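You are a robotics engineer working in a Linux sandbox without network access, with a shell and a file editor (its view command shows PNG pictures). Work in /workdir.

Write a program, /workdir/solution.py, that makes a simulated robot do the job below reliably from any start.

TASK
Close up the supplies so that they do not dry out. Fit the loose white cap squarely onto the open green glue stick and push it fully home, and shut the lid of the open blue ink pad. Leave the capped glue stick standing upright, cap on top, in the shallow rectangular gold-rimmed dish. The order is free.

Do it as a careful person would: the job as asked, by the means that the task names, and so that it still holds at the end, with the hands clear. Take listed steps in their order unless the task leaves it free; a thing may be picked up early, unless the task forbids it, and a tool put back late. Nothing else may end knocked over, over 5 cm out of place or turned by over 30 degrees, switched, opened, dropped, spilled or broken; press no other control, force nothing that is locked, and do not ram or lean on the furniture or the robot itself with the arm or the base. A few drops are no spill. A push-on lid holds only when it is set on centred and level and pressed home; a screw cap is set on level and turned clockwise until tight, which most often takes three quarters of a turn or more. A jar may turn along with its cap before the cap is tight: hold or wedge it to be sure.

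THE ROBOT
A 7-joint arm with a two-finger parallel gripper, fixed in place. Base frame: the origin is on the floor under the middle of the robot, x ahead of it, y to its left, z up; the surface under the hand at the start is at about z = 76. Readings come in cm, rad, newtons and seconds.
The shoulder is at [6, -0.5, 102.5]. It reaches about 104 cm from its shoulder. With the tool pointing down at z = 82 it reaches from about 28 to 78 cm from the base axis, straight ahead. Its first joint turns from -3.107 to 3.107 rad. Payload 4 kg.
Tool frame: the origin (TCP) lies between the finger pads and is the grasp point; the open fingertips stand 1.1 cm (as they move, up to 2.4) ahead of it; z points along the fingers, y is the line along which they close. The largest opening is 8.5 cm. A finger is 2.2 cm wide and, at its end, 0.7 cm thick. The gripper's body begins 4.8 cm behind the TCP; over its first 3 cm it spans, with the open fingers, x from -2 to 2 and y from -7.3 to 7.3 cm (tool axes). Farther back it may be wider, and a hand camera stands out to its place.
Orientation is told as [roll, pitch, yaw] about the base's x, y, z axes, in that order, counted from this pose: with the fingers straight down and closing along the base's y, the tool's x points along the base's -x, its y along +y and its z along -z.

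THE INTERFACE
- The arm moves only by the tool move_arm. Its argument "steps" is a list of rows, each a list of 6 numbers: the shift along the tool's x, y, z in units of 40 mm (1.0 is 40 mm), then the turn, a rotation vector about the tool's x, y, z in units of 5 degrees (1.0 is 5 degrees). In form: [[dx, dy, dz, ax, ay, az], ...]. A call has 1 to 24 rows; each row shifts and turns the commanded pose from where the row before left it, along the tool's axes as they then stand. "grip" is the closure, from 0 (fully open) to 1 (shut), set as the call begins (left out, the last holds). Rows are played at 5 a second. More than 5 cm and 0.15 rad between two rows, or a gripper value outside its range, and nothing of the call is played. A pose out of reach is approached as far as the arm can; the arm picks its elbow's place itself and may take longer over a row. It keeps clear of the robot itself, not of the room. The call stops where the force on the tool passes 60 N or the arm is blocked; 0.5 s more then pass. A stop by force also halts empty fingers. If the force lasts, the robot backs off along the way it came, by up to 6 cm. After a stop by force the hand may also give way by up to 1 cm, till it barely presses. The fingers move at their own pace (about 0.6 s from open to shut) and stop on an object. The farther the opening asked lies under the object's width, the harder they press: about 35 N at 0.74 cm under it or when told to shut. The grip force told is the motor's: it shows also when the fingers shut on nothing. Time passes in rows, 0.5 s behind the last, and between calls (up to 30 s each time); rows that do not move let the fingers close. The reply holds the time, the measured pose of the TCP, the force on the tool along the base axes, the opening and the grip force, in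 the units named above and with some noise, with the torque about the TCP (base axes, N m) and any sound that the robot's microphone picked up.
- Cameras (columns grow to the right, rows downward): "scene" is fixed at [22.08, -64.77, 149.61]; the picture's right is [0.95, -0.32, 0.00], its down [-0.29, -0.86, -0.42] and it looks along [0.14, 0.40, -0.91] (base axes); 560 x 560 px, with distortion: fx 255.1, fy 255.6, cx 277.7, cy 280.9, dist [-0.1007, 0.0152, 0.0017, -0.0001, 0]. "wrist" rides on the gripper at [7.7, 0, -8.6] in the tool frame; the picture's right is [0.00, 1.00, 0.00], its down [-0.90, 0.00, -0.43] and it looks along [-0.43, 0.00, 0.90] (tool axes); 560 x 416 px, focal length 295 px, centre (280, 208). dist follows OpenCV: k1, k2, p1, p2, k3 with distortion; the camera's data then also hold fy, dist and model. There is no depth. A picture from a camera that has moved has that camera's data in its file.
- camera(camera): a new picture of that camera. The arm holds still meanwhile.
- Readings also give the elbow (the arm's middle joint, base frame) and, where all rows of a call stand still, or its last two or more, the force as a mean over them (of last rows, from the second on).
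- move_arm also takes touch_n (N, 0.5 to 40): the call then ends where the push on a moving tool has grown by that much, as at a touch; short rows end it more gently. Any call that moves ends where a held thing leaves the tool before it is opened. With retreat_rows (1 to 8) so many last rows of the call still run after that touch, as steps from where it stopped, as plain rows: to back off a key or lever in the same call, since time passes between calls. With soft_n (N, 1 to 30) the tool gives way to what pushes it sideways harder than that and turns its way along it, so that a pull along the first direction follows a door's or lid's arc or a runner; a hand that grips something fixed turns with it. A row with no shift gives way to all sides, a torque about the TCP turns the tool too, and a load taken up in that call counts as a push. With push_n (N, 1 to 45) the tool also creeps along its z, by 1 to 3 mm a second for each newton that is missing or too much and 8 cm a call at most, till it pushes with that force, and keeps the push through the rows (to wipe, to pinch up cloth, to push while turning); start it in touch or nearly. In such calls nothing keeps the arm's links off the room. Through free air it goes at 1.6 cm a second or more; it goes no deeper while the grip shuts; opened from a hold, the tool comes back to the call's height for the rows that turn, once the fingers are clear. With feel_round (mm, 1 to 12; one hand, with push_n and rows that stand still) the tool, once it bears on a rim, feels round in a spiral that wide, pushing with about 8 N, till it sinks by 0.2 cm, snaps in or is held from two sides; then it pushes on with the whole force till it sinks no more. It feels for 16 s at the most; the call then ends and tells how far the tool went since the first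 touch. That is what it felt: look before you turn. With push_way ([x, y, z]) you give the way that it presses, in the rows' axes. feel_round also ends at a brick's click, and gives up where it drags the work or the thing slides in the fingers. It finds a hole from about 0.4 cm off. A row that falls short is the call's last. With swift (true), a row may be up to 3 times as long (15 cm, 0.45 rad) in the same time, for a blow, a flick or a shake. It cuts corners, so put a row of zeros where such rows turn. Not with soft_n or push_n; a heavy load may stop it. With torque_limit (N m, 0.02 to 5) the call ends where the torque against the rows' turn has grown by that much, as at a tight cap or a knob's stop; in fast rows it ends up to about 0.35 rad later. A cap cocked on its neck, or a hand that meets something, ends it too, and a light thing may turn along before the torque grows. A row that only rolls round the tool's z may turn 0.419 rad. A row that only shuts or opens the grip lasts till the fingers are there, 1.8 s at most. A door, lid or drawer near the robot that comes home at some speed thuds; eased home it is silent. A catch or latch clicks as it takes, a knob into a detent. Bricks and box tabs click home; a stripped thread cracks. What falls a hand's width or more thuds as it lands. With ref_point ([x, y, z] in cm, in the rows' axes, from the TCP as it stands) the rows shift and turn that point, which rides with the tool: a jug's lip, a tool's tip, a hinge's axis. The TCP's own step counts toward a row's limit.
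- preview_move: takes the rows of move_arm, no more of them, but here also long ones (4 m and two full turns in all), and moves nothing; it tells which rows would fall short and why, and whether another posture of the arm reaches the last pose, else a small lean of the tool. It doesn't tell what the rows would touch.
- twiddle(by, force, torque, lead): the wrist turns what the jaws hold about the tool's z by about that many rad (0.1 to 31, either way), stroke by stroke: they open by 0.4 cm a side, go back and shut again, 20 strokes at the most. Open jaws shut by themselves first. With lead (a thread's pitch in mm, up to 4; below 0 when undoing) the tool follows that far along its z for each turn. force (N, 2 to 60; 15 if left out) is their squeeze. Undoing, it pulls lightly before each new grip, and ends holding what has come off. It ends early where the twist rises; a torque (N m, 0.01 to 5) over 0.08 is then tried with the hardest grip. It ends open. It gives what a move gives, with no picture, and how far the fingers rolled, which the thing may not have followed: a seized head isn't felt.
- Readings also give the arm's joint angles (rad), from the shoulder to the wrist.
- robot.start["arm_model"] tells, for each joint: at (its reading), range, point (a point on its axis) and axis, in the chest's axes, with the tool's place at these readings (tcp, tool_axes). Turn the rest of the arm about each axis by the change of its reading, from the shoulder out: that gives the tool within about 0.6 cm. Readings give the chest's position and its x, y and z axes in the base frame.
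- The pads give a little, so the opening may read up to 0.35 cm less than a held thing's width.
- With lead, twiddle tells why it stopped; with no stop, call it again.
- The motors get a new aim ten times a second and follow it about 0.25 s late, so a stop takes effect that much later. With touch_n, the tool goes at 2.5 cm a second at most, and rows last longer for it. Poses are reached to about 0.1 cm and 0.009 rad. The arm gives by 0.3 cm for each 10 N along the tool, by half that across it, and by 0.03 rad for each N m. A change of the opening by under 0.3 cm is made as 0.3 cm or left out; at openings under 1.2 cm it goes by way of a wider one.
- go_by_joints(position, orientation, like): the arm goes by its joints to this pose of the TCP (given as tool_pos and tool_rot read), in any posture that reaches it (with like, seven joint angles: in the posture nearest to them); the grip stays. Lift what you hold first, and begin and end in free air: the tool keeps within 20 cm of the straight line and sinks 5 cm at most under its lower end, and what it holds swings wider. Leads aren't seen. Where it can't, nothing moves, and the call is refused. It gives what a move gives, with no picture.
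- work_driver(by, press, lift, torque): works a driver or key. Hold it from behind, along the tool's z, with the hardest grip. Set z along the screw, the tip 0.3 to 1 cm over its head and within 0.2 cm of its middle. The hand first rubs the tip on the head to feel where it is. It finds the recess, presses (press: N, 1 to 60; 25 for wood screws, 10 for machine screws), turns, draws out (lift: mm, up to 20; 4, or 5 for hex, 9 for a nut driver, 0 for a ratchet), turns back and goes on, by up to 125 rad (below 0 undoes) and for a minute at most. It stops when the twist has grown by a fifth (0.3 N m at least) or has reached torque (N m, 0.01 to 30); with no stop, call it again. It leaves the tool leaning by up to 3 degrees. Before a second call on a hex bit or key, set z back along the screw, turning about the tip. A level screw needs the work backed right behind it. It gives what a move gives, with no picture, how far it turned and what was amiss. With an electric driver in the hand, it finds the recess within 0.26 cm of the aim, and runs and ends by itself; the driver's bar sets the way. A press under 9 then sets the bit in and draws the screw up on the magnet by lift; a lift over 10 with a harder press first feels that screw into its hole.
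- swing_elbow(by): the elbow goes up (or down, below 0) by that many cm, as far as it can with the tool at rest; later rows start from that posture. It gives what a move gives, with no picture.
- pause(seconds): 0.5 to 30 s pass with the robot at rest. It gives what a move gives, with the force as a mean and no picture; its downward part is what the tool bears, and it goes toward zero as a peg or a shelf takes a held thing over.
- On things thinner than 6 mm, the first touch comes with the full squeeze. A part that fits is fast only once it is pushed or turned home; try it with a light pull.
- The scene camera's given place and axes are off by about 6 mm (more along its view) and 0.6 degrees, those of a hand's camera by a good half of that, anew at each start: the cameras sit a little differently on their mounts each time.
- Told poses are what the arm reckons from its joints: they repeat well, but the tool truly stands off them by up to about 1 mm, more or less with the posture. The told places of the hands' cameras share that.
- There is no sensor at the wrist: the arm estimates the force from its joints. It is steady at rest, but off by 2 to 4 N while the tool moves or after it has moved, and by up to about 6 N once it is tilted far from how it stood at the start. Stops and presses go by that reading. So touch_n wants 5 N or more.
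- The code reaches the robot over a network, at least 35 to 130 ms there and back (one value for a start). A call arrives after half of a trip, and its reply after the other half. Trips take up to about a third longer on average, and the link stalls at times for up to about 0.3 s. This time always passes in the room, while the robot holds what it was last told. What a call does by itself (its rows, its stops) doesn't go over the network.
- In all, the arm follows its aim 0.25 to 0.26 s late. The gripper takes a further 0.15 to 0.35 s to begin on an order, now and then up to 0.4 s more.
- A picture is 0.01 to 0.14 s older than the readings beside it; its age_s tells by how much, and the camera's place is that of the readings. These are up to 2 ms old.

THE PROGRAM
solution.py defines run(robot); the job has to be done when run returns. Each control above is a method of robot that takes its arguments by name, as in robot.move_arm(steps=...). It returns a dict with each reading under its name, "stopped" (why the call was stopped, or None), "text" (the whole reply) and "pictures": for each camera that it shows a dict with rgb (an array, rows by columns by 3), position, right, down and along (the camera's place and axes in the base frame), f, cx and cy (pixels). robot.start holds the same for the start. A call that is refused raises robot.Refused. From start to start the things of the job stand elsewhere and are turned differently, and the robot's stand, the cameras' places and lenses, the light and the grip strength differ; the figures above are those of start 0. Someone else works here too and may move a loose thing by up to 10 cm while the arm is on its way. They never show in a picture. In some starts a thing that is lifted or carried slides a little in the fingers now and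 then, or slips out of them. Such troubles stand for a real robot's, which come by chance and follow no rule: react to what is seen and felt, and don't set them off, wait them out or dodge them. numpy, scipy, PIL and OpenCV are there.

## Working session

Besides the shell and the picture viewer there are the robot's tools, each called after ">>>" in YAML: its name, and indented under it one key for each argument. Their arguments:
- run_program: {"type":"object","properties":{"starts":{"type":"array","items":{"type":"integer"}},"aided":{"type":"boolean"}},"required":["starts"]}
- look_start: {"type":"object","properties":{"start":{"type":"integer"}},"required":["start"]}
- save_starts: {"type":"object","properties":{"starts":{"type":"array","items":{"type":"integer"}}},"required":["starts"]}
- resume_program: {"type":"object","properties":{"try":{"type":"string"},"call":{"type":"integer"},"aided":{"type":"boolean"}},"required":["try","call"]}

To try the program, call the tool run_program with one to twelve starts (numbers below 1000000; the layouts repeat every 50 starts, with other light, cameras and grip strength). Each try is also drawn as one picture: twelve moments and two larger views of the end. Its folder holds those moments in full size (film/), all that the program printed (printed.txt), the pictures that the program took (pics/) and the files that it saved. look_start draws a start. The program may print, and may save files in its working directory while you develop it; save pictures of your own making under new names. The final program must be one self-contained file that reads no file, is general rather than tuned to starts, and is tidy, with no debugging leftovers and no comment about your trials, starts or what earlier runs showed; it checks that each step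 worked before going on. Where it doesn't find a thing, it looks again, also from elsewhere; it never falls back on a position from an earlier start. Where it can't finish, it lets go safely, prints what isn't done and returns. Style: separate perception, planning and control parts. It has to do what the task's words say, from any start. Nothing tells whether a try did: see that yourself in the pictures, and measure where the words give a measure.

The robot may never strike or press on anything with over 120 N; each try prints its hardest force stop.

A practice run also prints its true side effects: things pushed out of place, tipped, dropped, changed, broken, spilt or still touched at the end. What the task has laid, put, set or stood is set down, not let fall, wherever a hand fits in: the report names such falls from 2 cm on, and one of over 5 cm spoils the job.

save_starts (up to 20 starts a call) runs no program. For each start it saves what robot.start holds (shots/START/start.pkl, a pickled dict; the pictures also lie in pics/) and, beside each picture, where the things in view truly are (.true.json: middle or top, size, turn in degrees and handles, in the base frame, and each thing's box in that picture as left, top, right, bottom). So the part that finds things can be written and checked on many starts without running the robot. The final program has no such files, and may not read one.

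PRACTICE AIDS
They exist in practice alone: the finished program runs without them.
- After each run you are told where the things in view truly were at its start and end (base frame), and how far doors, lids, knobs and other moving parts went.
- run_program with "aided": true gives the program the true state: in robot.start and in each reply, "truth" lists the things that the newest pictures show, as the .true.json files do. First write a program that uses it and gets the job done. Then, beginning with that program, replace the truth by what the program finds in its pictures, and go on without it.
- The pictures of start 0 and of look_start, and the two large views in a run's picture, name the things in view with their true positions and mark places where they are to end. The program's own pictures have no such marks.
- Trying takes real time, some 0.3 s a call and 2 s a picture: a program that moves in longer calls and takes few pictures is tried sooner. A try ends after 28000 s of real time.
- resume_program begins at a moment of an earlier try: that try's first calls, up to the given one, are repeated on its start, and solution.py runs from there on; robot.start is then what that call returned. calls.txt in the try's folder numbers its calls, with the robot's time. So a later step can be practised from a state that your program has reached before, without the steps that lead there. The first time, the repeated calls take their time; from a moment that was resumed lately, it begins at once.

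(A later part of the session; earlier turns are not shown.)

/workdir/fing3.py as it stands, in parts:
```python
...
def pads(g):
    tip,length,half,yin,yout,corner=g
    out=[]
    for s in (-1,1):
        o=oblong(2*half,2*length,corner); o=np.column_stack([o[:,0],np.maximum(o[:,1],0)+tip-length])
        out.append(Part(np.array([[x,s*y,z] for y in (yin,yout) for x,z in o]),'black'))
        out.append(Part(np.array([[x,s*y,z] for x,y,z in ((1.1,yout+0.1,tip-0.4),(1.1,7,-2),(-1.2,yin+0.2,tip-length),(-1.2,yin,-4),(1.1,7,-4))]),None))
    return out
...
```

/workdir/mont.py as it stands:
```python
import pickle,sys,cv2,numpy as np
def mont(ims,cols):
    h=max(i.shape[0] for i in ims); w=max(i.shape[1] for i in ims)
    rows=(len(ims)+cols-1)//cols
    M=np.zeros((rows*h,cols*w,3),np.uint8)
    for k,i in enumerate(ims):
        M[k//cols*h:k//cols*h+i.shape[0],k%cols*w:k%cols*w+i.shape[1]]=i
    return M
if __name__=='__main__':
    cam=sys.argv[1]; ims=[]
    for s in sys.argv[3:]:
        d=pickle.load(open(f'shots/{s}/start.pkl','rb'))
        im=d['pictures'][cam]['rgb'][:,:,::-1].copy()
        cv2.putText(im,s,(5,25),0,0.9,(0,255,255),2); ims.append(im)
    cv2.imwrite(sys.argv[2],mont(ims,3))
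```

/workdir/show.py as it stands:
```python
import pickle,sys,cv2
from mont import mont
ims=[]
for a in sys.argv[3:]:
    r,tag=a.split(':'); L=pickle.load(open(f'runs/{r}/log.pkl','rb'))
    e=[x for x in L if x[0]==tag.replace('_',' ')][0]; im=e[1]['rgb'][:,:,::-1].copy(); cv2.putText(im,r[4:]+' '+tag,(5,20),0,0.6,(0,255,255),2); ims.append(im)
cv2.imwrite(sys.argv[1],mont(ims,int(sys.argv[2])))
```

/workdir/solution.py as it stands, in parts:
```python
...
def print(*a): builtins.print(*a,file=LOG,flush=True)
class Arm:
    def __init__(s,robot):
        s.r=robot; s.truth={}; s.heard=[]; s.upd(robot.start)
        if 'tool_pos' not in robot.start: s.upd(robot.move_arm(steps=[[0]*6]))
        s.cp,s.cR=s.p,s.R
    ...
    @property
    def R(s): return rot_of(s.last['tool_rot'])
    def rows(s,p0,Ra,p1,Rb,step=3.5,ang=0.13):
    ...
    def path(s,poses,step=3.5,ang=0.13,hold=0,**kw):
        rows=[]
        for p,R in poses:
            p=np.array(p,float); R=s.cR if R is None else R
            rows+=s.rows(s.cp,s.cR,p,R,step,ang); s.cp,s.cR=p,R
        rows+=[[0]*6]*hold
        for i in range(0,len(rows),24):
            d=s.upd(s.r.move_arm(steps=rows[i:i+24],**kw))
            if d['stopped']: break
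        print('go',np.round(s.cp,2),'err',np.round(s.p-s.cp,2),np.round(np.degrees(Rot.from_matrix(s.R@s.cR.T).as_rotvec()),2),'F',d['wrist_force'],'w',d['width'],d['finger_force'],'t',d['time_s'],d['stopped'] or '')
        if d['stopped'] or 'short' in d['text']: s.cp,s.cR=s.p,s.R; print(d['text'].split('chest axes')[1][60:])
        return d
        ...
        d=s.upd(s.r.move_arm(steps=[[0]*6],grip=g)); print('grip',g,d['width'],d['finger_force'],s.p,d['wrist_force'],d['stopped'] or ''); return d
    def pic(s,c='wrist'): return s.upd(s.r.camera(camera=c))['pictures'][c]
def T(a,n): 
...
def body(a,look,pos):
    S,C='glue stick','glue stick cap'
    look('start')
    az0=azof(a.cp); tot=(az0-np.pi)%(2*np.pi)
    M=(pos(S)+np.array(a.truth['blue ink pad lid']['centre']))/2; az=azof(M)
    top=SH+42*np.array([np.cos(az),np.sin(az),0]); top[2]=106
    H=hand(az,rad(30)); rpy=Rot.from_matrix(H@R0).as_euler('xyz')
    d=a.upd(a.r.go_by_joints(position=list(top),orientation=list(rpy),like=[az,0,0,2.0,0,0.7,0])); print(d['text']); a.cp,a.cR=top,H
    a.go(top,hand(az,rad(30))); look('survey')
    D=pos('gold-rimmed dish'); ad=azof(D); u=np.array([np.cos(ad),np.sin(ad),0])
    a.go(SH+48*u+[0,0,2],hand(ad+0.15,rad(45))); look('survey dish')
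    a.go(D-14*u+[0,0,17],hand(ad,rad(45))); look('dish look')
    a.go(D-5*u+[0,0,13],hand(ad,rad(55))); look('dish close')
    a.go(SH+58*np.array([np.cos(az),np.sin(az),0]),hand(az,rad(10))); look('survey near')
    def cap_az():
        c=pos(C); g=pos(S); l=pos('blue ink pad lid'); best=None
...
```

View /workdir/v/a.png

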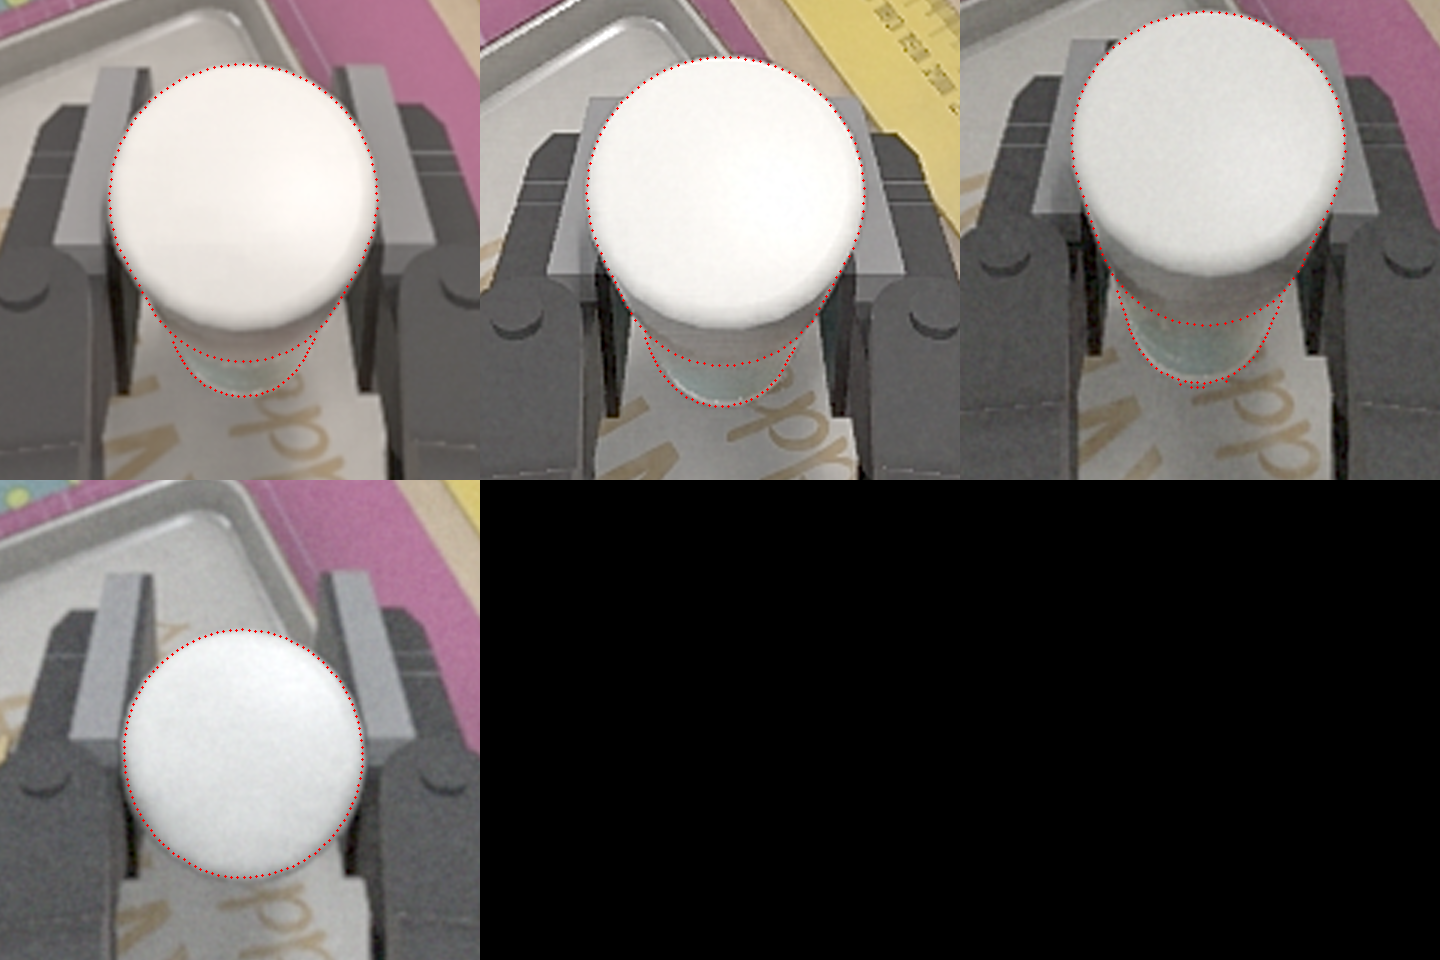

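View /workdir/v/b.png

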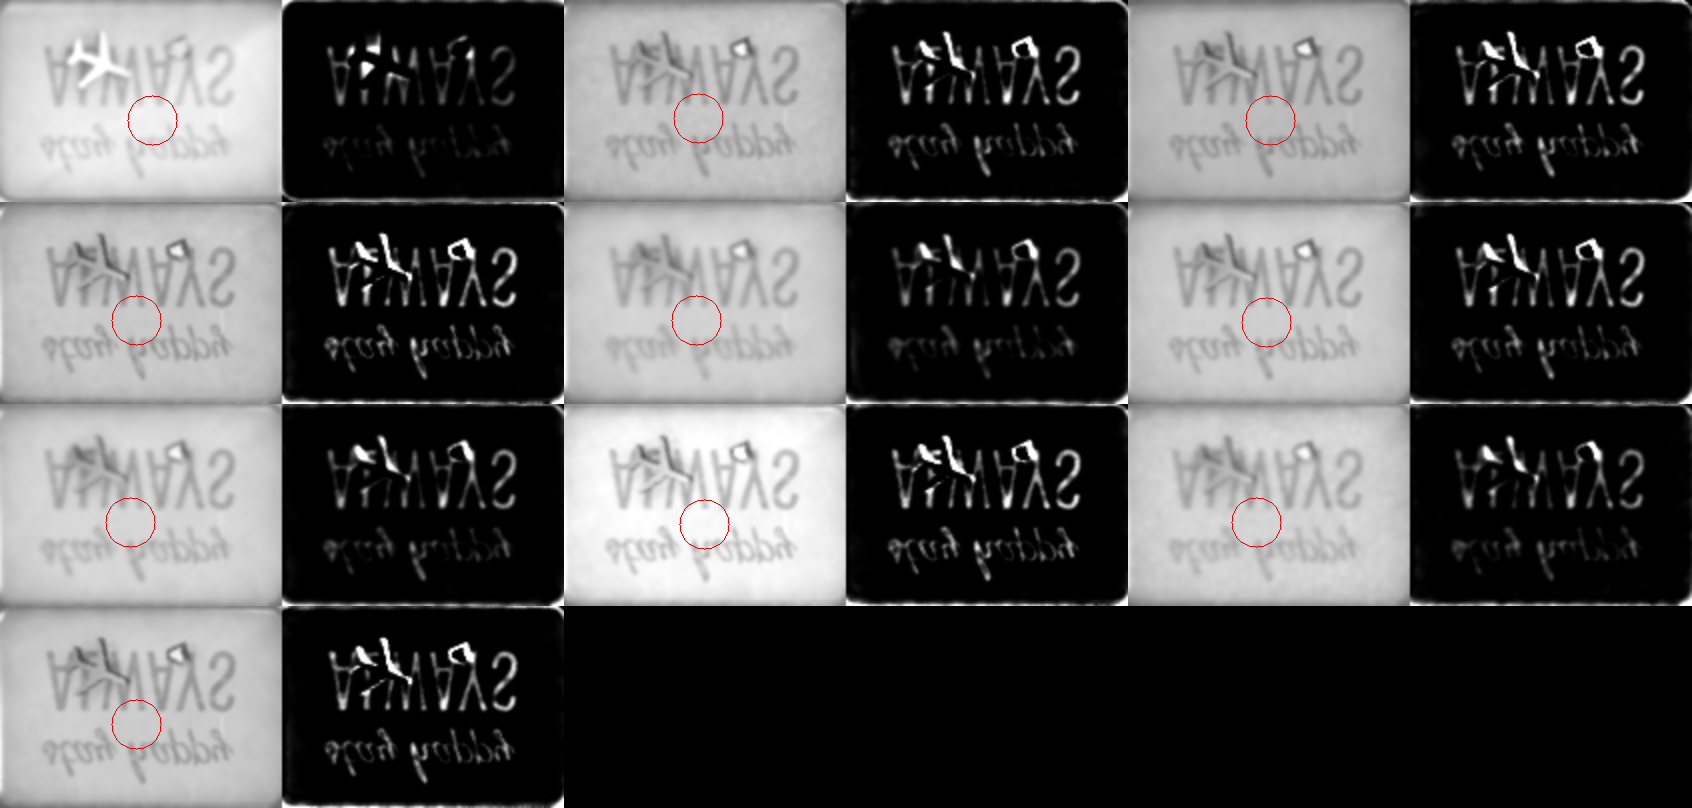

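```bash
cd /workdir; grep -A22 "SEE cap up" runs/011_start41/log.txt | cut -c1-140; python show.py v/a.png 3 011_start41:cap_up 011_start41:over_stick 011_start41:snapped 011_start21:over_stick 011_start21:survey_near 011_start79:over_stick; grep -rh -m1 -B1 -A3 "fall short" runs/*/printed.txt | cut -c1-400 | head -12
```

```text
  SEE cap up glue stick cap {'centre': [55.9, -30.4, 87.0], 'tilt': 0, 'foot_top_z': [85.7, 88.4]}
go [ 72.3 -29.2  88.5] err [-0.92 -0.01 -0.02] [ 0.14 -0.25 -0.44] F [0.6, -1.2, -0.9] w 2.64 29.4 t 28.6 

  SEE over stick glue stick cap {'centre': [71.4, -29.2, 87.0], 'tilt': 0, 'foot_top_z': [85.6, 88.3]}
off [ 0.02  0.01 -1.48]
go [ 72.28 -29.21  87.28] err [-0.49  0.06  0.52] [-0.4 -0.2 -0. ] F [0.1, -0.5, -0.5] w 2.64 30.2 t 29.8 

  SEE rim glue stick cap {'centre': [71.8, -29.1, 86.3], 'tilt': 0, 'foot_top_z': [84.9, 87.7]}
go [ 72.28 -29.21  85.58] err [-0.06  0.    0.04] [ 0.1  -0.05  0.  ] F [0.4, -0.8, 1.6] w 2.64 28.8 t 31.6 
  SEE on glue stick cap {'centre': [72.2, -29.2, 84.2], 'tilt': 7, 'foot_top_z': [82.6, 85.7]}
go [ 72.28 -29.21  85.08] err [-0.05  0.03  0.43] [ 0.08 -0.1   0.12] F [-0.1, -1.3, 5.2] w 2.64 29.1 t 32.8 
go [ 72.28 -29.21  84.88] err [0.   0.03 0.61] [ 0.08 -0.1   0.12] F [-0.5, -1.5, 7.1] w 2.64 29.0 t 34.0 
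go [ 72.28 -29.21  84.68] err [0.01 0.03 0.8 ] [-0.02 -0.18  0.12] F [-0.9, -1.9, 9.7] w 2.64 28.9 t 35.1 
go [ 72.28 -29.21  84.48] err [0.06 0.03 0.98] [-0.06 -0.28  0.23] F [-1.5, -1.7, 11.5] w 2.64 29.3 t 36.3 
HEARD snap
go [ 72.28 -29.21  84.28] err [0.09 0.01 1.1 ] [-0.09 -0.34  0.12] F [-1.2, -1.7, 13.8] w 2.64 29.0 t 37.5 
  SEE snapped glue stick cap {'centre': [72.4, -29.2, 84.0], 'tilt': 2, 'foot_top_z': [82.6, 85.4]}
go [ 72.28 -29.21  86.98] err [-0.19  0.12 -0.05] [ 0.01 -0.13  0.12] F [0.1, -0.7, -1.1] w 2.64 29.0 t 39.0 
  SEE pull glue stick {'centre': [72.2, -29.1, 81.7], 'tilt': 2, 'foot_top_z': [77.5, 85.9]}
  SEE pull glue stick cap {'centre': [72.1, -29.1, 85.5], 'tilt': 2, 'foot_top_z': [84.2, 86.9]}
go [ 72.28 -29.21  86.98] err [-0.17  0.01 -0.07] [-0.28 -0.63 -0.31] F [0.4, -0.8, -0.9] w 2.64 28.3 t 39.8 
go [ 72.28 -29.21  85.48] err [-0.13  0.02  0.  ] [-0.28 -0.63 -0.31] F [-0.4, -1.4, -0.7] w 2.64 28.9 t 41.1 
grip 0.3 5.92 0.0 [ 72.15 -29.19  85.49] [-0.5, -1.4, -0.2] 
go [ 44.57 -11.16 107.98] -> [ 44.55 -11.16 107.98] err [-0.02  0.    0.  ] [-0.06 -0.1  -0.02] F [-1.5, -0.9, -0.7] w 8.52 0.1 t 3.3 None q [0.524, 0.323, 1.124, 1.529, -0.293, 1.471, -3.056] []
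{'stopped': None, 'text': 'would fall short: row 1 (row 1: joint 6, 7 at its end (1 is at the shoulder); short by 0.2 cm and 0.314 rad; another posture of the arm reaches the last pose)', 'would fall short': 'row 1 (row 1: joint 6, 7 at its end (1 is at the shoulder); short by 0.2 cm and 0.314 rad; another posture of the arm reaches the last pose)', 'truth': [{'name': 'glue stick', 'centre': [65.4
go [ 44.55 -11.16 107.98] -> [ 44.57 -11.17 107.93] err [ 0.02 -0.01 -0.05] [-0.14 -0.25 17.69] F [-0.2, -0.3, 0.0] w 8.52 0.0 t 5.4 None q [0.513, 0.998, 2.124, 1.532, -0.941, 2.047, -3.06] []
{'stopped': None, 'text': 'would fall short: row 1 (row 1: joint 6, 7 at its end (1 is at the shoulder); short by 0.1 cm and 1.344 rad; another posture of the arm reaches the last pose)', 'would fall short': 'row 1 (row 1: joint 6, 7 at its end (1 is at the shoulder); short by 0.1 cm and 1.344 rad; another posture of the arm reaches the last pose)', 'truth': [{'name': 'glue stick', 'centre': [65.4
go [ 44.57 -11.17 107.93] -> [ 44.49 -11.19 107.89] err [-0.08 -0.02 -0.04] [-0.09 -0.23 77.29] F [0.1, -0.4, 1.3] w 8.52 0.0 t 6.5 None q [0.513, 0.997, 2.122, 1.536, -0.941, 2.047, -3.063] []
```

View /workdir/v/a.png

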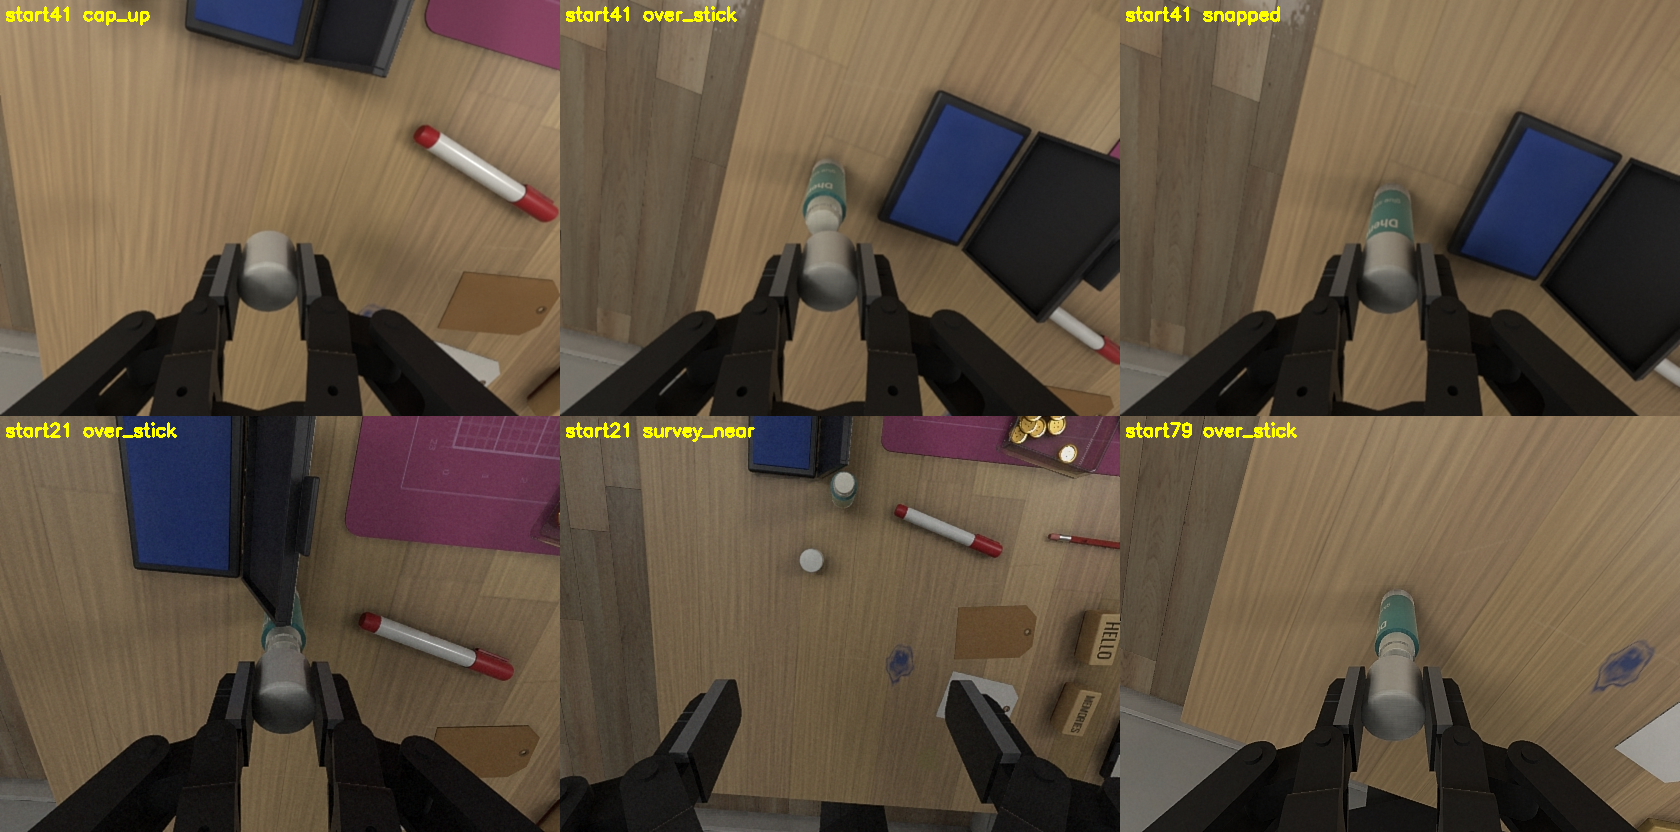

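```bash
mkdir -p /workdir/src; cd /workdir/src; cat > a_geometry.py <<'E'
"""Shut the ink pad, cap the glue stick and stand it in the dish.

Lengths are in cm, angles in rad and forces in N. The file has five parts: geometry, the shapes
of the things, perception (all by the wrist camera), planning, and control.
"""
import collections
import itertools

import cv2
import numpy as np
from scipy.optimize import least_squares
from scipy.spatial.transform import Rotation

# ------------------------------------------------------------------------------------------------
# Geometry
# ------------------------------------------------------------------------------------------------

UP = np.array([0.0, 0.0, 1.0])
FLAT = np.array([1.0, 1.0, 0.0])
DEG = np.pi / 180
TABLE_Z = 76.0

Pose = collections.namedtuple("Pose", "point axes")
Part = collections.namedtuple("Part", "points colour")  # a convex body; a shape is a list of parts


def turn(vector):
    return Rotation.from_rotvec(vector).as_matrix()


def rotation_between(start, end):
    """The rotation vector, in the start's axes, that leads to the end's axes."""
    return Rotation.from_matrix(start.axes.T @ end.axes).as_rotvec()


def compose(outer, inner):
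    return Pose(outer.point + outer.axes @ inner.point, outer.axes @ inner.axes)


def inverse(pose):
    return Pose(-pose.axes.T @ pose.point, pose.axes.T)


def direction(angle):
    return np.array([np.cos(angle), np.sin(angle), 0.0])


def angle_of(vector):
    return np.arctan2(vector[1], vector[0])


def wrap(angle):
    return (angle + np.pi) % (2 * np.pi) - np.pi


def apart(first, second):
    """The distance as seen from above."""
    return np.linalg.norm((first - second)[..., :2], axis=-1)


def ramp(value, low, high):
    return np.clip((value - low) / (high - low), 0.0, 1.0)


def grid(*ranges):
    return np.array(list(itertools.product(*ranges)), float)


def oblong(length, width, corner):
    """Points round a rectangle with rounded corners that is centred on the origin."""
    angles = np.linspace(0.0, np.pi / 2, 9)
    quarter = np.column_stack([length / 2 - corner * (1 - np.cos(angles)),
                               width / 2 - corner * (1 - np.sin(angles))])
    return np.vstack([quarter * signs for signs in ((1, 1), (-1, 1), (-1, -1), (1, -1))])


def prism(outline, low, high, colour=None):
    return Part(np.array([[x, y, z] for z in (low, high) for x, y in outline]), colour)


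def rod(radius, low, high, colour=None):
    return prism(oblong(2 * radius, 2 * radius, radius), low, high, colour)


def block(xs, ys, zs, colour=None):
    return Part(grid(xs, ys, zs), colour)


def moved(shape, pose):
    return [Part(pose.point + part.points @ pose.axes.T, part.colour) for part in shape]


def corners(shape):
    return np.vstack([part.points for part in shape])


def middle(shape, pose):
    points = corners(shape)
    return pose.point + pose.axes @ (points.min(axis=0) + points.max(axis=0)) / 2


# ------------------------------------------------------------------------------------------------
# Shapes. A thing's origin is the middle of its underside as it stands, with z upward.
# ------------------------------------------------------------------------------------------------

CAP_LENGTH = 2.7
CAP_SEAT = 6.65  # height of the cap's mouth on the stick when it is home
GLUE_TOP = 8.3
CAP = [Part(corners([rod(1.29, 0.0, 2.48), rod(1.09, 2.48, CAP_LENGTH)]), "white")]
BARREL = [rod(1.22, 0.0, 0.95, "white"), rod(1.25, 0.95, CAP_SEAT, "green")]
OPEN_STICK = BARREL + [rod(1.03, CAP_SEAT, 7.7, "white"), rod(0.9, 7.7, GLUE_TOP, "white")]
CAPPED_STICK = BARREL + moved(CAP, Pose(CAP_SEAT * UP, np.eye(3)))

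# The pad's hinge runs along its x, and the lid comes down toward its +y.
HINGE = np.array([0.0, -3.8, 1.0])
LID_ANGLE = 110 * DEG
LID_THICKNESS = 0.85
LID = [block((-5.2, 5.2), (0.1, 7.5), (0.0, LID_THICKNESS), "black")]
OPEN_PAD = [block((-5.0, 5.0), (-3.5, 3.5), (0.0, 1.0), "black"),
            block((-4.5, 4.5), (-3.0, 3.0), (1.2, 1.3), "blue"),
            *moved(LID, Pose(HINGE, turn([LID_ANGLE, 0.0, 0.0])))]
SHUT_PAD = [block((-5.15, 5.15), (-3.7, 3.7), (1.8, 1.85), "white")]

DISH = [prism(oblong(15.7, 11.1, 1.9), 1.9, 2.0, "white")]
DISH_FLOOR = 0.6
DISH_ROOM = np.array([5.8, 3.5])  # how far from the dish's middle the stick stands flat


def finger_reach(width):
    """How far the fingertips stand ahead of the TCP; they swing forward as they close."""
    return 1.1 + 0.95 * (np.sqrt(5.7 ** 2 - (width / 2 - 0.52) ** 2) - 4.3)


def hand_shape(width):
    """The gripper in the tool frame: exact finger pads, and rough colourless hulls of the rest."""
    tip, gap = finger_reach(width), width / 2
    pad = [(x, y, tip - 3.68 + max(z, 0.0))
           for x, z in oblong(2.2, 7.36, 0.5) for y in (gap, gap + 0.65)]
    back = [(1.1, gap + 0.75, tip - 0.4), (0.6, gap + 1.5, tip - 0.6), (1.9, gap + 1.9, tip - 4.2),
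            (-1.2, gap + 0.2, tip - 3.68), (-1.2, gap, tip - 5.0), (1.9, gap + 1.0, tip - 6.0)]
    links = [(x, y, z) for x in (-2.0, 2.0) for y, z in
             ((gap + 0.5, tip - 4.2), (gap + 3.3, tip - 5.0), (0.9, -7.0), (7.5, -7.0))]
    fingers = [Part(np.array(points) * [1, side, 1], colour) for side in (-1, 1)
               for points, colour in ((pad, "black"), (back, None), (links, None))]
    return fingers + [block((-2.2, 2.2), (-4.5, 4.5), (-8.0, -5.4))]


E
cat > b_perception.py <<'E'
# ------------------------------------------------------------------------------------------------
# Perception
# ------------------------------------------------------------------------------------------------

Model = collections.namedtuple("Model", "shape key rests")  # key: the colour that marks it out


class Thing(collections.namedtuple("Thing", "shape pose quality")):
    """A shape as it was seen. The quality runs from 0 to 1."""

    @property
    def middle(self):
        return middle(self.shape, self.pose)

    @property
    def axis(self):
        return self.pose.axes[:, 2]

    @property
    def upright(self):
        return self.axis[2] > 0.9

    @property
    def parts(self):
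        return moved(self.shape, self.pose)


def rests(count, lean=0.0, height=0.0, span=2 * np.pi):
    """Ways in which a shape may rest on a level surface, spread over its turns about z."""
    return [Pose(height * UP, turn(yaw * UP) @ turn([0.0, lean, 0.0]))
            for yaw in np.arange(count) * span / count]


MODELS = {
    "stick": [Model(shape, "green", ways) for shape in (OPEN_STICK, CAPPED_STICK)
              for ways in (rests(1), rests(20, np.pi / 2, 1.27))],
    "cap": [Model(CAP, "white", ways) for ways in (rests(1), rests(6, np.pi / 2, 1.29, np.pi))],
    "pad": [Model(OPEN_PAD, "blue", rests(16))],
    "dish": [Model(DISH, "white", rests(10, span=np.pi))],
}
LEAST_QUALITY = {"stick": 0.36, "cap": 0.45, "pad": 0.33, "dish": 0.47}


def smoothed(picture, blur):
    return cv2.GaussianBlur(picture["rgb"].astype(np.float32), (0, 0), blur) + 4


def chroma(image):
    return np.log(image[..., 0] / image[..., 1]), np.log(image[..., 2] / image[..., 1])


def wood_colour(pictures):
    """The table's colour as this camera renders it; the floor is wooden too, but darker."""
    pixels = np.vstack([smoothed(picture, 2.0)[::4, ::4].reshape(-1, 3) for picture in pictures])
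    red, blue = chroma(pixels)
    wood = pixels[(red > 0.0) & (red < 0.5) & (blue > -0.7) & (blue < -0.12)]
    return np.median(wood[wood[:, 1] > 0.85 * np.percentile(wood[:, 1], 80)], axis=0)


def colour_maps(image):
    """How much each pixel is of each colour, for an image that is divided by the wood's colour."""
    red, blue = chroma(image)
    light = np.log(image.mean(axis=2))
    pale = 3.09 * blue - 2.28 * red  # 0 on wood and 1 on white
    green = -0.805 * red - 0.594 * blue  # across that line
    return {
        "white": ramp(pale, 0.15, 0.45) * ramp(pale, 2.0, 1.5) * ramp(abs(green), 0.14, 0.07)
        * ramp(light, -0.9, -0.55),
        "green": ramp(red, -0.10, -0.22) * ramp(green, 0.05, 0.13) * ramp(light, -1.4, -1.1),
        "blue": ramp(blue, 0.5, 0.7) * ramp(red, -0.15, -0.3),
        "black": ramp(light, -0.55, -0.85) * ramp(blue, 0.7, 0.5),
        "wood": ramp(np.hypot(red, blue), 0.13, 0.08) * ramp(light, -0.8, -0.6),
    }


def sample(image, pixels, method=cv2.INTER_LINEAR):
    """The image's values at a list or a table of pixels; zero outside it."""
    table = np.float32(pixels if pixels.ndim == 3 else pixels[None])
    values = cv2.remap(image, table[..., 0], table[..., 1], method)
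    return values if pixels.ndim == 3 else values[0]


class View:
    """A picture with its camera's pose. What the parts in `cover` hide is left out."""

    def __init__(self, picture, camera, wood, cover=()):
        self.camera = camera
        self.focal = picture["f"]
        self.centre = np.array([picture["cx"], picture["cy"]]) - 0.5
        image = np.float32(smoothed(picture, 0.7) / wood)
        self.size = image.shape[:2]
        self.visible = np.float32(self.paint(cover)[0] < 0)
        self.colours = {name: share * self.visible for name, share in colour_maps(image).items()}
        self.pyramids = {name: [share] for name, share in self.colours.items()}
        for levels in self.pyramids.values():
            for _ in range(3):
                levels.append(cv2.pyrDown(levels[-1]))
        red, green, blue = cv2.split(image)
        self.tones = cv2.merge([(red + green + blue) / 3, 2 * (red - green), 2 * (blue - green)])

    def project(self, points):
        local = (points - self.camera.point) @ self.camera.axes
        return self.centre + self.focal * local[..., :2] / np.maximum(local[..., 2:], 0.5)

    def on_level(self, pixels, z):
        """Where the rays of these pixels come down to the height z."""
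        axes, origin = self.camera.axes, self.camera.point
        rays = (pixels - self.centre) / self.focal @ axes[:, :2].T + axes[:, 2]
        return origin + rays * (z - origin[2]) / np.minimum(rays[..., 2:], -0.05)

    def share(self, colour, points):
        """How much of a colour the picture shows at these points."""
        return sample(self.colours[colour], self.project(points)).mean()

    def paint(self, parts, origin=(0, 0), size=None, scale=1):
        """The number of the part that each pixel would show (else -1), and each part's outline."""
        owner = np.full(size or self.size, -1, np.int16)
        outlines = {}
        distances = [np.linalg.norm(part.points.mean(axis=0) - self.camera.point) for part in parts]
        for index in np.argsort(distances)[::-1]:
            pixels = self.project(parts[index].points) / scale - origin
            outlines[index] = cv2.convexHull(np.float32(pixels), returnPoints=False).ravel()
            polygon = np.int32(np.round(16 * pixels[outlines[index]]))
            cv2.fillConvexPoly(owner, polygon, int(index), shift=4)
        return owner, outlines


def outline_points(view, parts):
    """Points on the visible outlines of the coloured parts, and their normals in the picture."""
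    owner, outlines = view.paint(parts)
    colourless = [index for index, part in enumerate(parts) if part.colour is None]
    points, normals = [], []
    for index in set(outlines) - set(colourless):
        ring = parts[index].points[outlines[index]]
        sides = np.linalg.norm(view.project(np.roll(ring, -1, axis=0)) - view.project(ring), axis=1)
        starts, length = np.cumsum(sides) - sides, max(sides.sum(), 4.0)
        marks = np.arange(0.0, length, max(2.0, length / 120))
        before, here, after = (
            np.column_stack([np.interp(marks + shift, starts, axis, period=length)
                             for axis in ring.T]) for shift in (-0.7, 0.0, 0.7))
        pixels = view.project(here)
        outward = (view.project(after) - view.project(before))[:, ::-1] * [1, -1]
        outward /= np.linalg.norm(outward, axis=1, keepdims=True) + 1e-9
        inner, outer = (sample(owner + 1, pixels + shift * outward, cv2.INTER_NEAREST) - 1
                        for shift in (-1, 2))
        seen = ((inner == index) & ~np.isin(outer, colourless)
                & (sample(view.visible, pixels + 2 * outward) > 0.99))
        points.append(here[seen])
        normals.append(outward[seen])
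    return np.vstack(points), np.vstack(normals)


def nearest_edges(view, pixels, normals, reach):
    """How far along each normal the clearest edge lies, and how clear it is (0 to 1)."""
    offsets = np.arange(-reach - 0.75, reach + 0.76, 0.25)
    across = pixels[:, None] + offsets[:, None] * normals[:, None]
    along = (normals[:, ::-1] * [1, -1])[:, None]
    profile = sum(sample(view.tones, across + shift * along) for shift in (-1.5, 0.0, 1.5)) / 3
    steps = np.linalg.norm(profile[:, 6:] - profile[:, :-6], axis=2)
    offsets = offsets[3:-3]
    best = np.argmax(steps * (1 - 0.3 * (offsets / reach) ** 2), axis=1)
    strength = steps[np.arange(len(best)), best] * (abs(offsets[best]) < reach)
    return offsets[best], ramp(strength, 0.04, 0.16)


def refine(view, shape, pose, spread, frame=np.eye(3), reaches=(5, 3, 2, 2)):
    """Draw a shape's outline onto the picture's edges, which are sought within `reaches` pixels.

    `spread` tells how unsure the pose is along and about the axes of `frame`; 0 holds it fixed.
    The result's quality is the share of the outline that lies on an edge.
    """
    free = np.flatnonzero(spread)

    def posed(values):
        change = np.zeros(6)
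        change[free] = values * np.asarray(spread)[free]
        return Pose(pose.point + frame @ change[:3], turn(frame @ change[3:]) @ pose.axes)

    def misses(values):
        trial = posed(values)
        return np.sum((view.project(trial.point + local @ trial.axes.T) - edges) * normals, axis=1)

    def cost(values):
        gaps = misses(values) / (0.3 * reach)
        return np.append(np.sign(gaps) * np.sqrt(weights * np.log1p(gaps ** 2)), 1.5 * values)

    best = np.zeros(len(free))
    for reach in reaches:
        now = posed(best)
        points, normals = outline_points(view, moved(shape, now))
        if len(points) < 10:
            return Thing(shape, now, 0.0)
        offsets, weights = nearest_edges(view, view.project(points), normals, reach)
        edges = view.project(points) + offsets[:, None] * normals
        local = (points - now.point) @ now.axes
        best = least_squares(cost, best, max_nfev=12).x
    return Thing(shape, posed(best), np.mean(weights * (abs(misses(best)) < 1.0)))


def match_colours(view, model, pose, leeway):
    """Slide a shape over its level, by up to `leeway`, to where the picture's colours fit best."""
    parts, centre = moved(model.shape, pose), middle(model.shape, pose)
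    pixels = view.project(corners(parts))
    level = int(np.log2(np.clip(np.ptp(pixels, axis=0).min() / 20, 1, 8)))
    scale = 2 ** level
    extent = np.ptp(pixels, axis=0) / scale
    if extent.max() > 200:
        return Thing(model.shape, pose, 0.0)
    window = int(np.ceil(leeway * view.focal / np.linalg.norm(centre - view.camera.point) / scale))
    rim = int(max(2, round(0.12 * extent.min())))
    origin = np.floor(pixels.min(axis=0) / scale).astype(int) - rim - 1
    size = np.ceil(extent).astype(int) + 2 * rim + 3
    owner, _ = view.paint(parts, origin, tuple(size[::-1]), scale)
    cut = np.float32([[1, 0, window - origin[0]], [0, 1, window - origin[1]]])
    colours = {part.colour for part in parts}
    scores = 0.0
    for colour in colours:
        inside = np.float32([part.colour == colour for part in parts] + [False])[owner]
        kernel = inside / max(inside.sum(), 40)
        if colour == model.key:
            brush = cv2.getStructuringElement(cv2.MORPH_ELLIPSE, (2 * rim + 1, 2 * rim + 1))
            around = cv2.dilate(inside, brush) - inside
            kernel = 2 * (kernel - around / max(around.sum(), 40))
        patch = cv2.warpAffine(view.pyramids[colour][level], cut, tuple(size + 2 * window))
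        scores = scores + cv2.matchTemplate(patch, kernel, cv2.TM_CCORR) / (len(colours) + 1)
    _, score, _, place = cv2.minMaxLoc(scores)
    found = view.on_level(view.project(centre) + (np.array(place) - window) * scale, centre[2])
    return Thing(model.shape, Pose(pose.point + found - centre, pose.axes), score)


def fit(view, model, pose, leeway):
    """Fit a model near a pose, first by its colours and then by its edges."""
    spread = [1.0, 1.0, 0.0, 0.0, 0.0, 0.2 if len(model.rests) > 1 else 0.0]
    rough = match_colours(view, model, pose, leeway)
    fine = refine(view, model.shape, rough.pose, spread, reaches=(8, 5, 3, 2, 2))
    return fine._replace(quality=fine.quality * match_colours(view, model, fine.pose, 0.05).quality)


def best_of(things):
    return max(things, key=lambda thing: thing.quality, default=None)


def search(view, model, floor, near, radius):
    """The likeliest few places of a model that rests on the level `floor`, within a circle."""
    extent = np.ptp(corners(model.shape), axis=0).max()
    cell = max(2.5, extent / 3)
    marked = np.argwhere(cv2.blur(view.colours[model.key], (5, 5))[::2, ::2] > 0.5)[:, ::-1] * 2.0
    spots = view.on_level(marked, floor + middle(model.shape, model.rests[0])[2])
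    spots = spots[apart(spots, near) < radius]
    guesses = []
    for spot in np.unique(np.round(spots[:, :2] / cell), axis=0) * cell:
        poses = [Pose(np.append(spot - middle(model.shape, rest)[:2], floor) + rest.point, rest.axes)
                 for rest in model.rests]
        guesses.append(best_of(match_colours(view, model, pose, 0.7 * cell) for pose in poses))
    found = []
    for guess in sorted(guesses, key=lambda guess: -guess.quality):
        distinct = all(apart(guess.middle, other.middle) > extent / 2 for other in found)
        if guess.quality > 0.25 and distinct and len(found) < 4:
            found.append(fit(view, model, guess.pose, 1.0))
    return found


def model_of(name, thing):
    """The model for the state in which a thing was seen."""
    return next(model for model in MODELS[name] if model.shape is thing.shape
                and abs(model.rests[0].axes[2, 2] - abs(thing.axis[2])) < 0.7)


def overlaps(view, thing, other):
    """Whether the middle of a thing lies within another thing's outline in the picture."""
    owner, _ = view.paint(other.parts)
    return sample(owner + 1, view.project(thing.middle[None]), cv2.INTER_NEAREST)[0] > 0


def find_mount(pictures, told, wood, width):
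    """The camera's true pose in the tool frame, from where the finger pads show; else None."""
    spread = [0.4, 0.4, 0.6, 0.001, 0.001, 0.005]
    hand = best_of(
        refine(view, hand_shape(width), Pose(depth * told.axes[:, 2], np.eye(3)), spread,
               told.axes, (24, 12, 6, 3, 2, 2))
        for view in (View(picture, told, wood) for picture in pictures)
        for depth in (0.0, -0.7, 0.7))
    return compose(inverse(hand.pose), told) if hand.quality > 0.7 else None


def fit_in_hand(view, tool, held):
    """A held thing as it now sits in the tool frame: it may have slid down or swung in the pads."""
    pose, across = compose(tool, held.pose), tool.axes[:, 1]
    frame = np.column_stack([np.cross(across, UP), across, UP])
    pivot = tool.point + 0.8 * tool.axes[:, 2]
    guesses = [Pose(pivot + swing @ (pose.point - pivot) - drop * UP, swing @ pose.axes)
               for drop in np.arange(0.0, 2.1, 0.5)
               for swing in (turn(lean * across) for lean in (0.0, -0.12, 0.12))]
    slid = best_of(refine(view, held.shape, guess, [0.6, 0.05, 0.6, 0.0, 0.1, 0.0], frame,
                          (8, 4, 2, 2)) for guess in guesses)
    same = refine(view, held.shape, pose, [0.05, 0.05, 0.05, 0.0, 0.01, 0.0], frame, (2, 2))
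    if slid.quality > max(0.45, same.quality + 0.08):
        return slid._replace(pose=compose(inverse(tool), slid.pose))
    return held._replace(quality=same.quality)


def stick_hangs_from(view, cap):
    """Whether the green barrel shows right under the mouth of a lifted cap."""
    facing = angle_of(view.camera.point - cap.point)
    band = [cap.point + 1.25 * direction(facing + side) - below * UP
            for side, below in grid(np.linspace(-0.6, 0.6, 7), (0.3, 0.45, 0.6))]
    return view.share("green", np.array(band)) > 0.5


def shut_pad(view, pad):
    """The pad if its lid's label lies flat over the base and no ink shows, else None."""
    top = fit(view, Model(SHUT_PAD, "white", rests(2)), pad.pose, 1.5)
    ink = top.pose.point + grid(np.linspace(-4, 4, 9), np.linspace(-3, 3, 7), [1.3]) @ top.pose.axes.T
    return top if view.share("white", ink) > 0.5 and view.share("blue", ink) < 0.2 else None


def places_in_dish(view, dish):
    """Places on the dish's floor, those first that are near its middle and clear of trinkets."""
    xs, ys = np.meshgrid(np.arange(-64, 65) / 10, np.arange(-42, 43) / 10)
    floor = dish.pose.point + np.dstack([xs, ys, np.full(xs.shape, DISH_FLOOR)]) @ dish.pose.axes.T
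    light = sample(view.tones, view.project(floor))[..., 0] + 0.01
    plain = cv2.resize(cv2.medianBlur(light[::4, ::4].copy(), 5), light.shape[::-1])
    marks = np.minimum(4 * abs(light / plain - 1), 1.5) ** 2
    cost = cv2.GaussianBlur(marks, (0, 0), 14) + 0.001 * (xs ** 2 + 2 * ys ** 2)
    inner = (abs(xs) < DISH_ROOM[0] - 1.5) & (abs(ys) < DISH_ROOM[1] - 1.4)
    places = []
    for place in floor[inner][np.argsort(cost[inner])]:
        if all(apart(place, other) > 1.5 for other in places):
            places.append(place)
    return places


def in_dish(point, dish):
    return np.all(abs((point - dish.pose.point) @ dish.pose.axes)[:2] < DISH_ROOM + 0.6)


class TableMap:
    """Where the table was bare when it was last seen."""
    CELL = 0.5
    CORNER = np.array([-30.0, -100.0])

    def __init__(self):
        xs, ys = np.meshgrid(np.arange(260), np.arange(400))
        self.points = np.dstack([self.CORNER + self.CELL * np.dstack([xs, ys]),
                                 np.full(xs.shape, TABLE_Z)])
        self.bare = np.zeros(xs.shape, np.float32)

    def update(self, view):
        pixels = view.project(self.points)
        seen = (sample(view.visible, pixels) > 0.99) & (apart(self.points, view.camera.point) < 35)
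        self.bare[seen] = sample(view.colours["wood"], pixels)[seen]

    def clutter(self, points):
        """The share of these points that are not over bare table."""
        return 1 - sample(self.bare, (points[:, :2] - self.CORNER) / self.CELL).mean()

    def free_places(self, anchors):
        """Bare places and the room round each. Lying between the anchors, they are on the table."""
        room = self.CELL * cv2.distanceTransform(
            np.uint8(cv2.medianBlur(self.bare, 3) > 0.5), cv2.DIST_L2, 3)
        between = np.zeros(room.shape, np.uint8)
        cells = np.int32((np.array(anchors)[:, :2] - self.CORNER) / self.CELL)
        cv2.fillConvexPoly(between, cv2.convexHull(cells), 1)
        free = ((between > 0) & (room > 2.5))[::4, ::4]
        return self.points[::4, ::4][free], room[::4, ::4][free]


E
cat > c_planning.py <<'E'
# ------------------------------------------------------------------------------------------------
# Planning
# ------------------------------------------------------------------------------------------------

SHOULDER = np.array([6.0, 0.0, 102.5])
UPPER_ARM, FOREARM, WRIST_TO_TCP = 42.1, 31.4, 31.0
FULL_WIDTH = 8.52
GRASP_WIDTH = 5.1
HELD_WIDTH = 2.6
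TIP_GRASP = 1.6  # how far ahead of the TCP a low thing is held, so that the fingers clear the table
ABOVE_TALL_THINGS = TABLE_Z + 10.3
ABOVE_CLUTTER = TABLE_Z + 6.0


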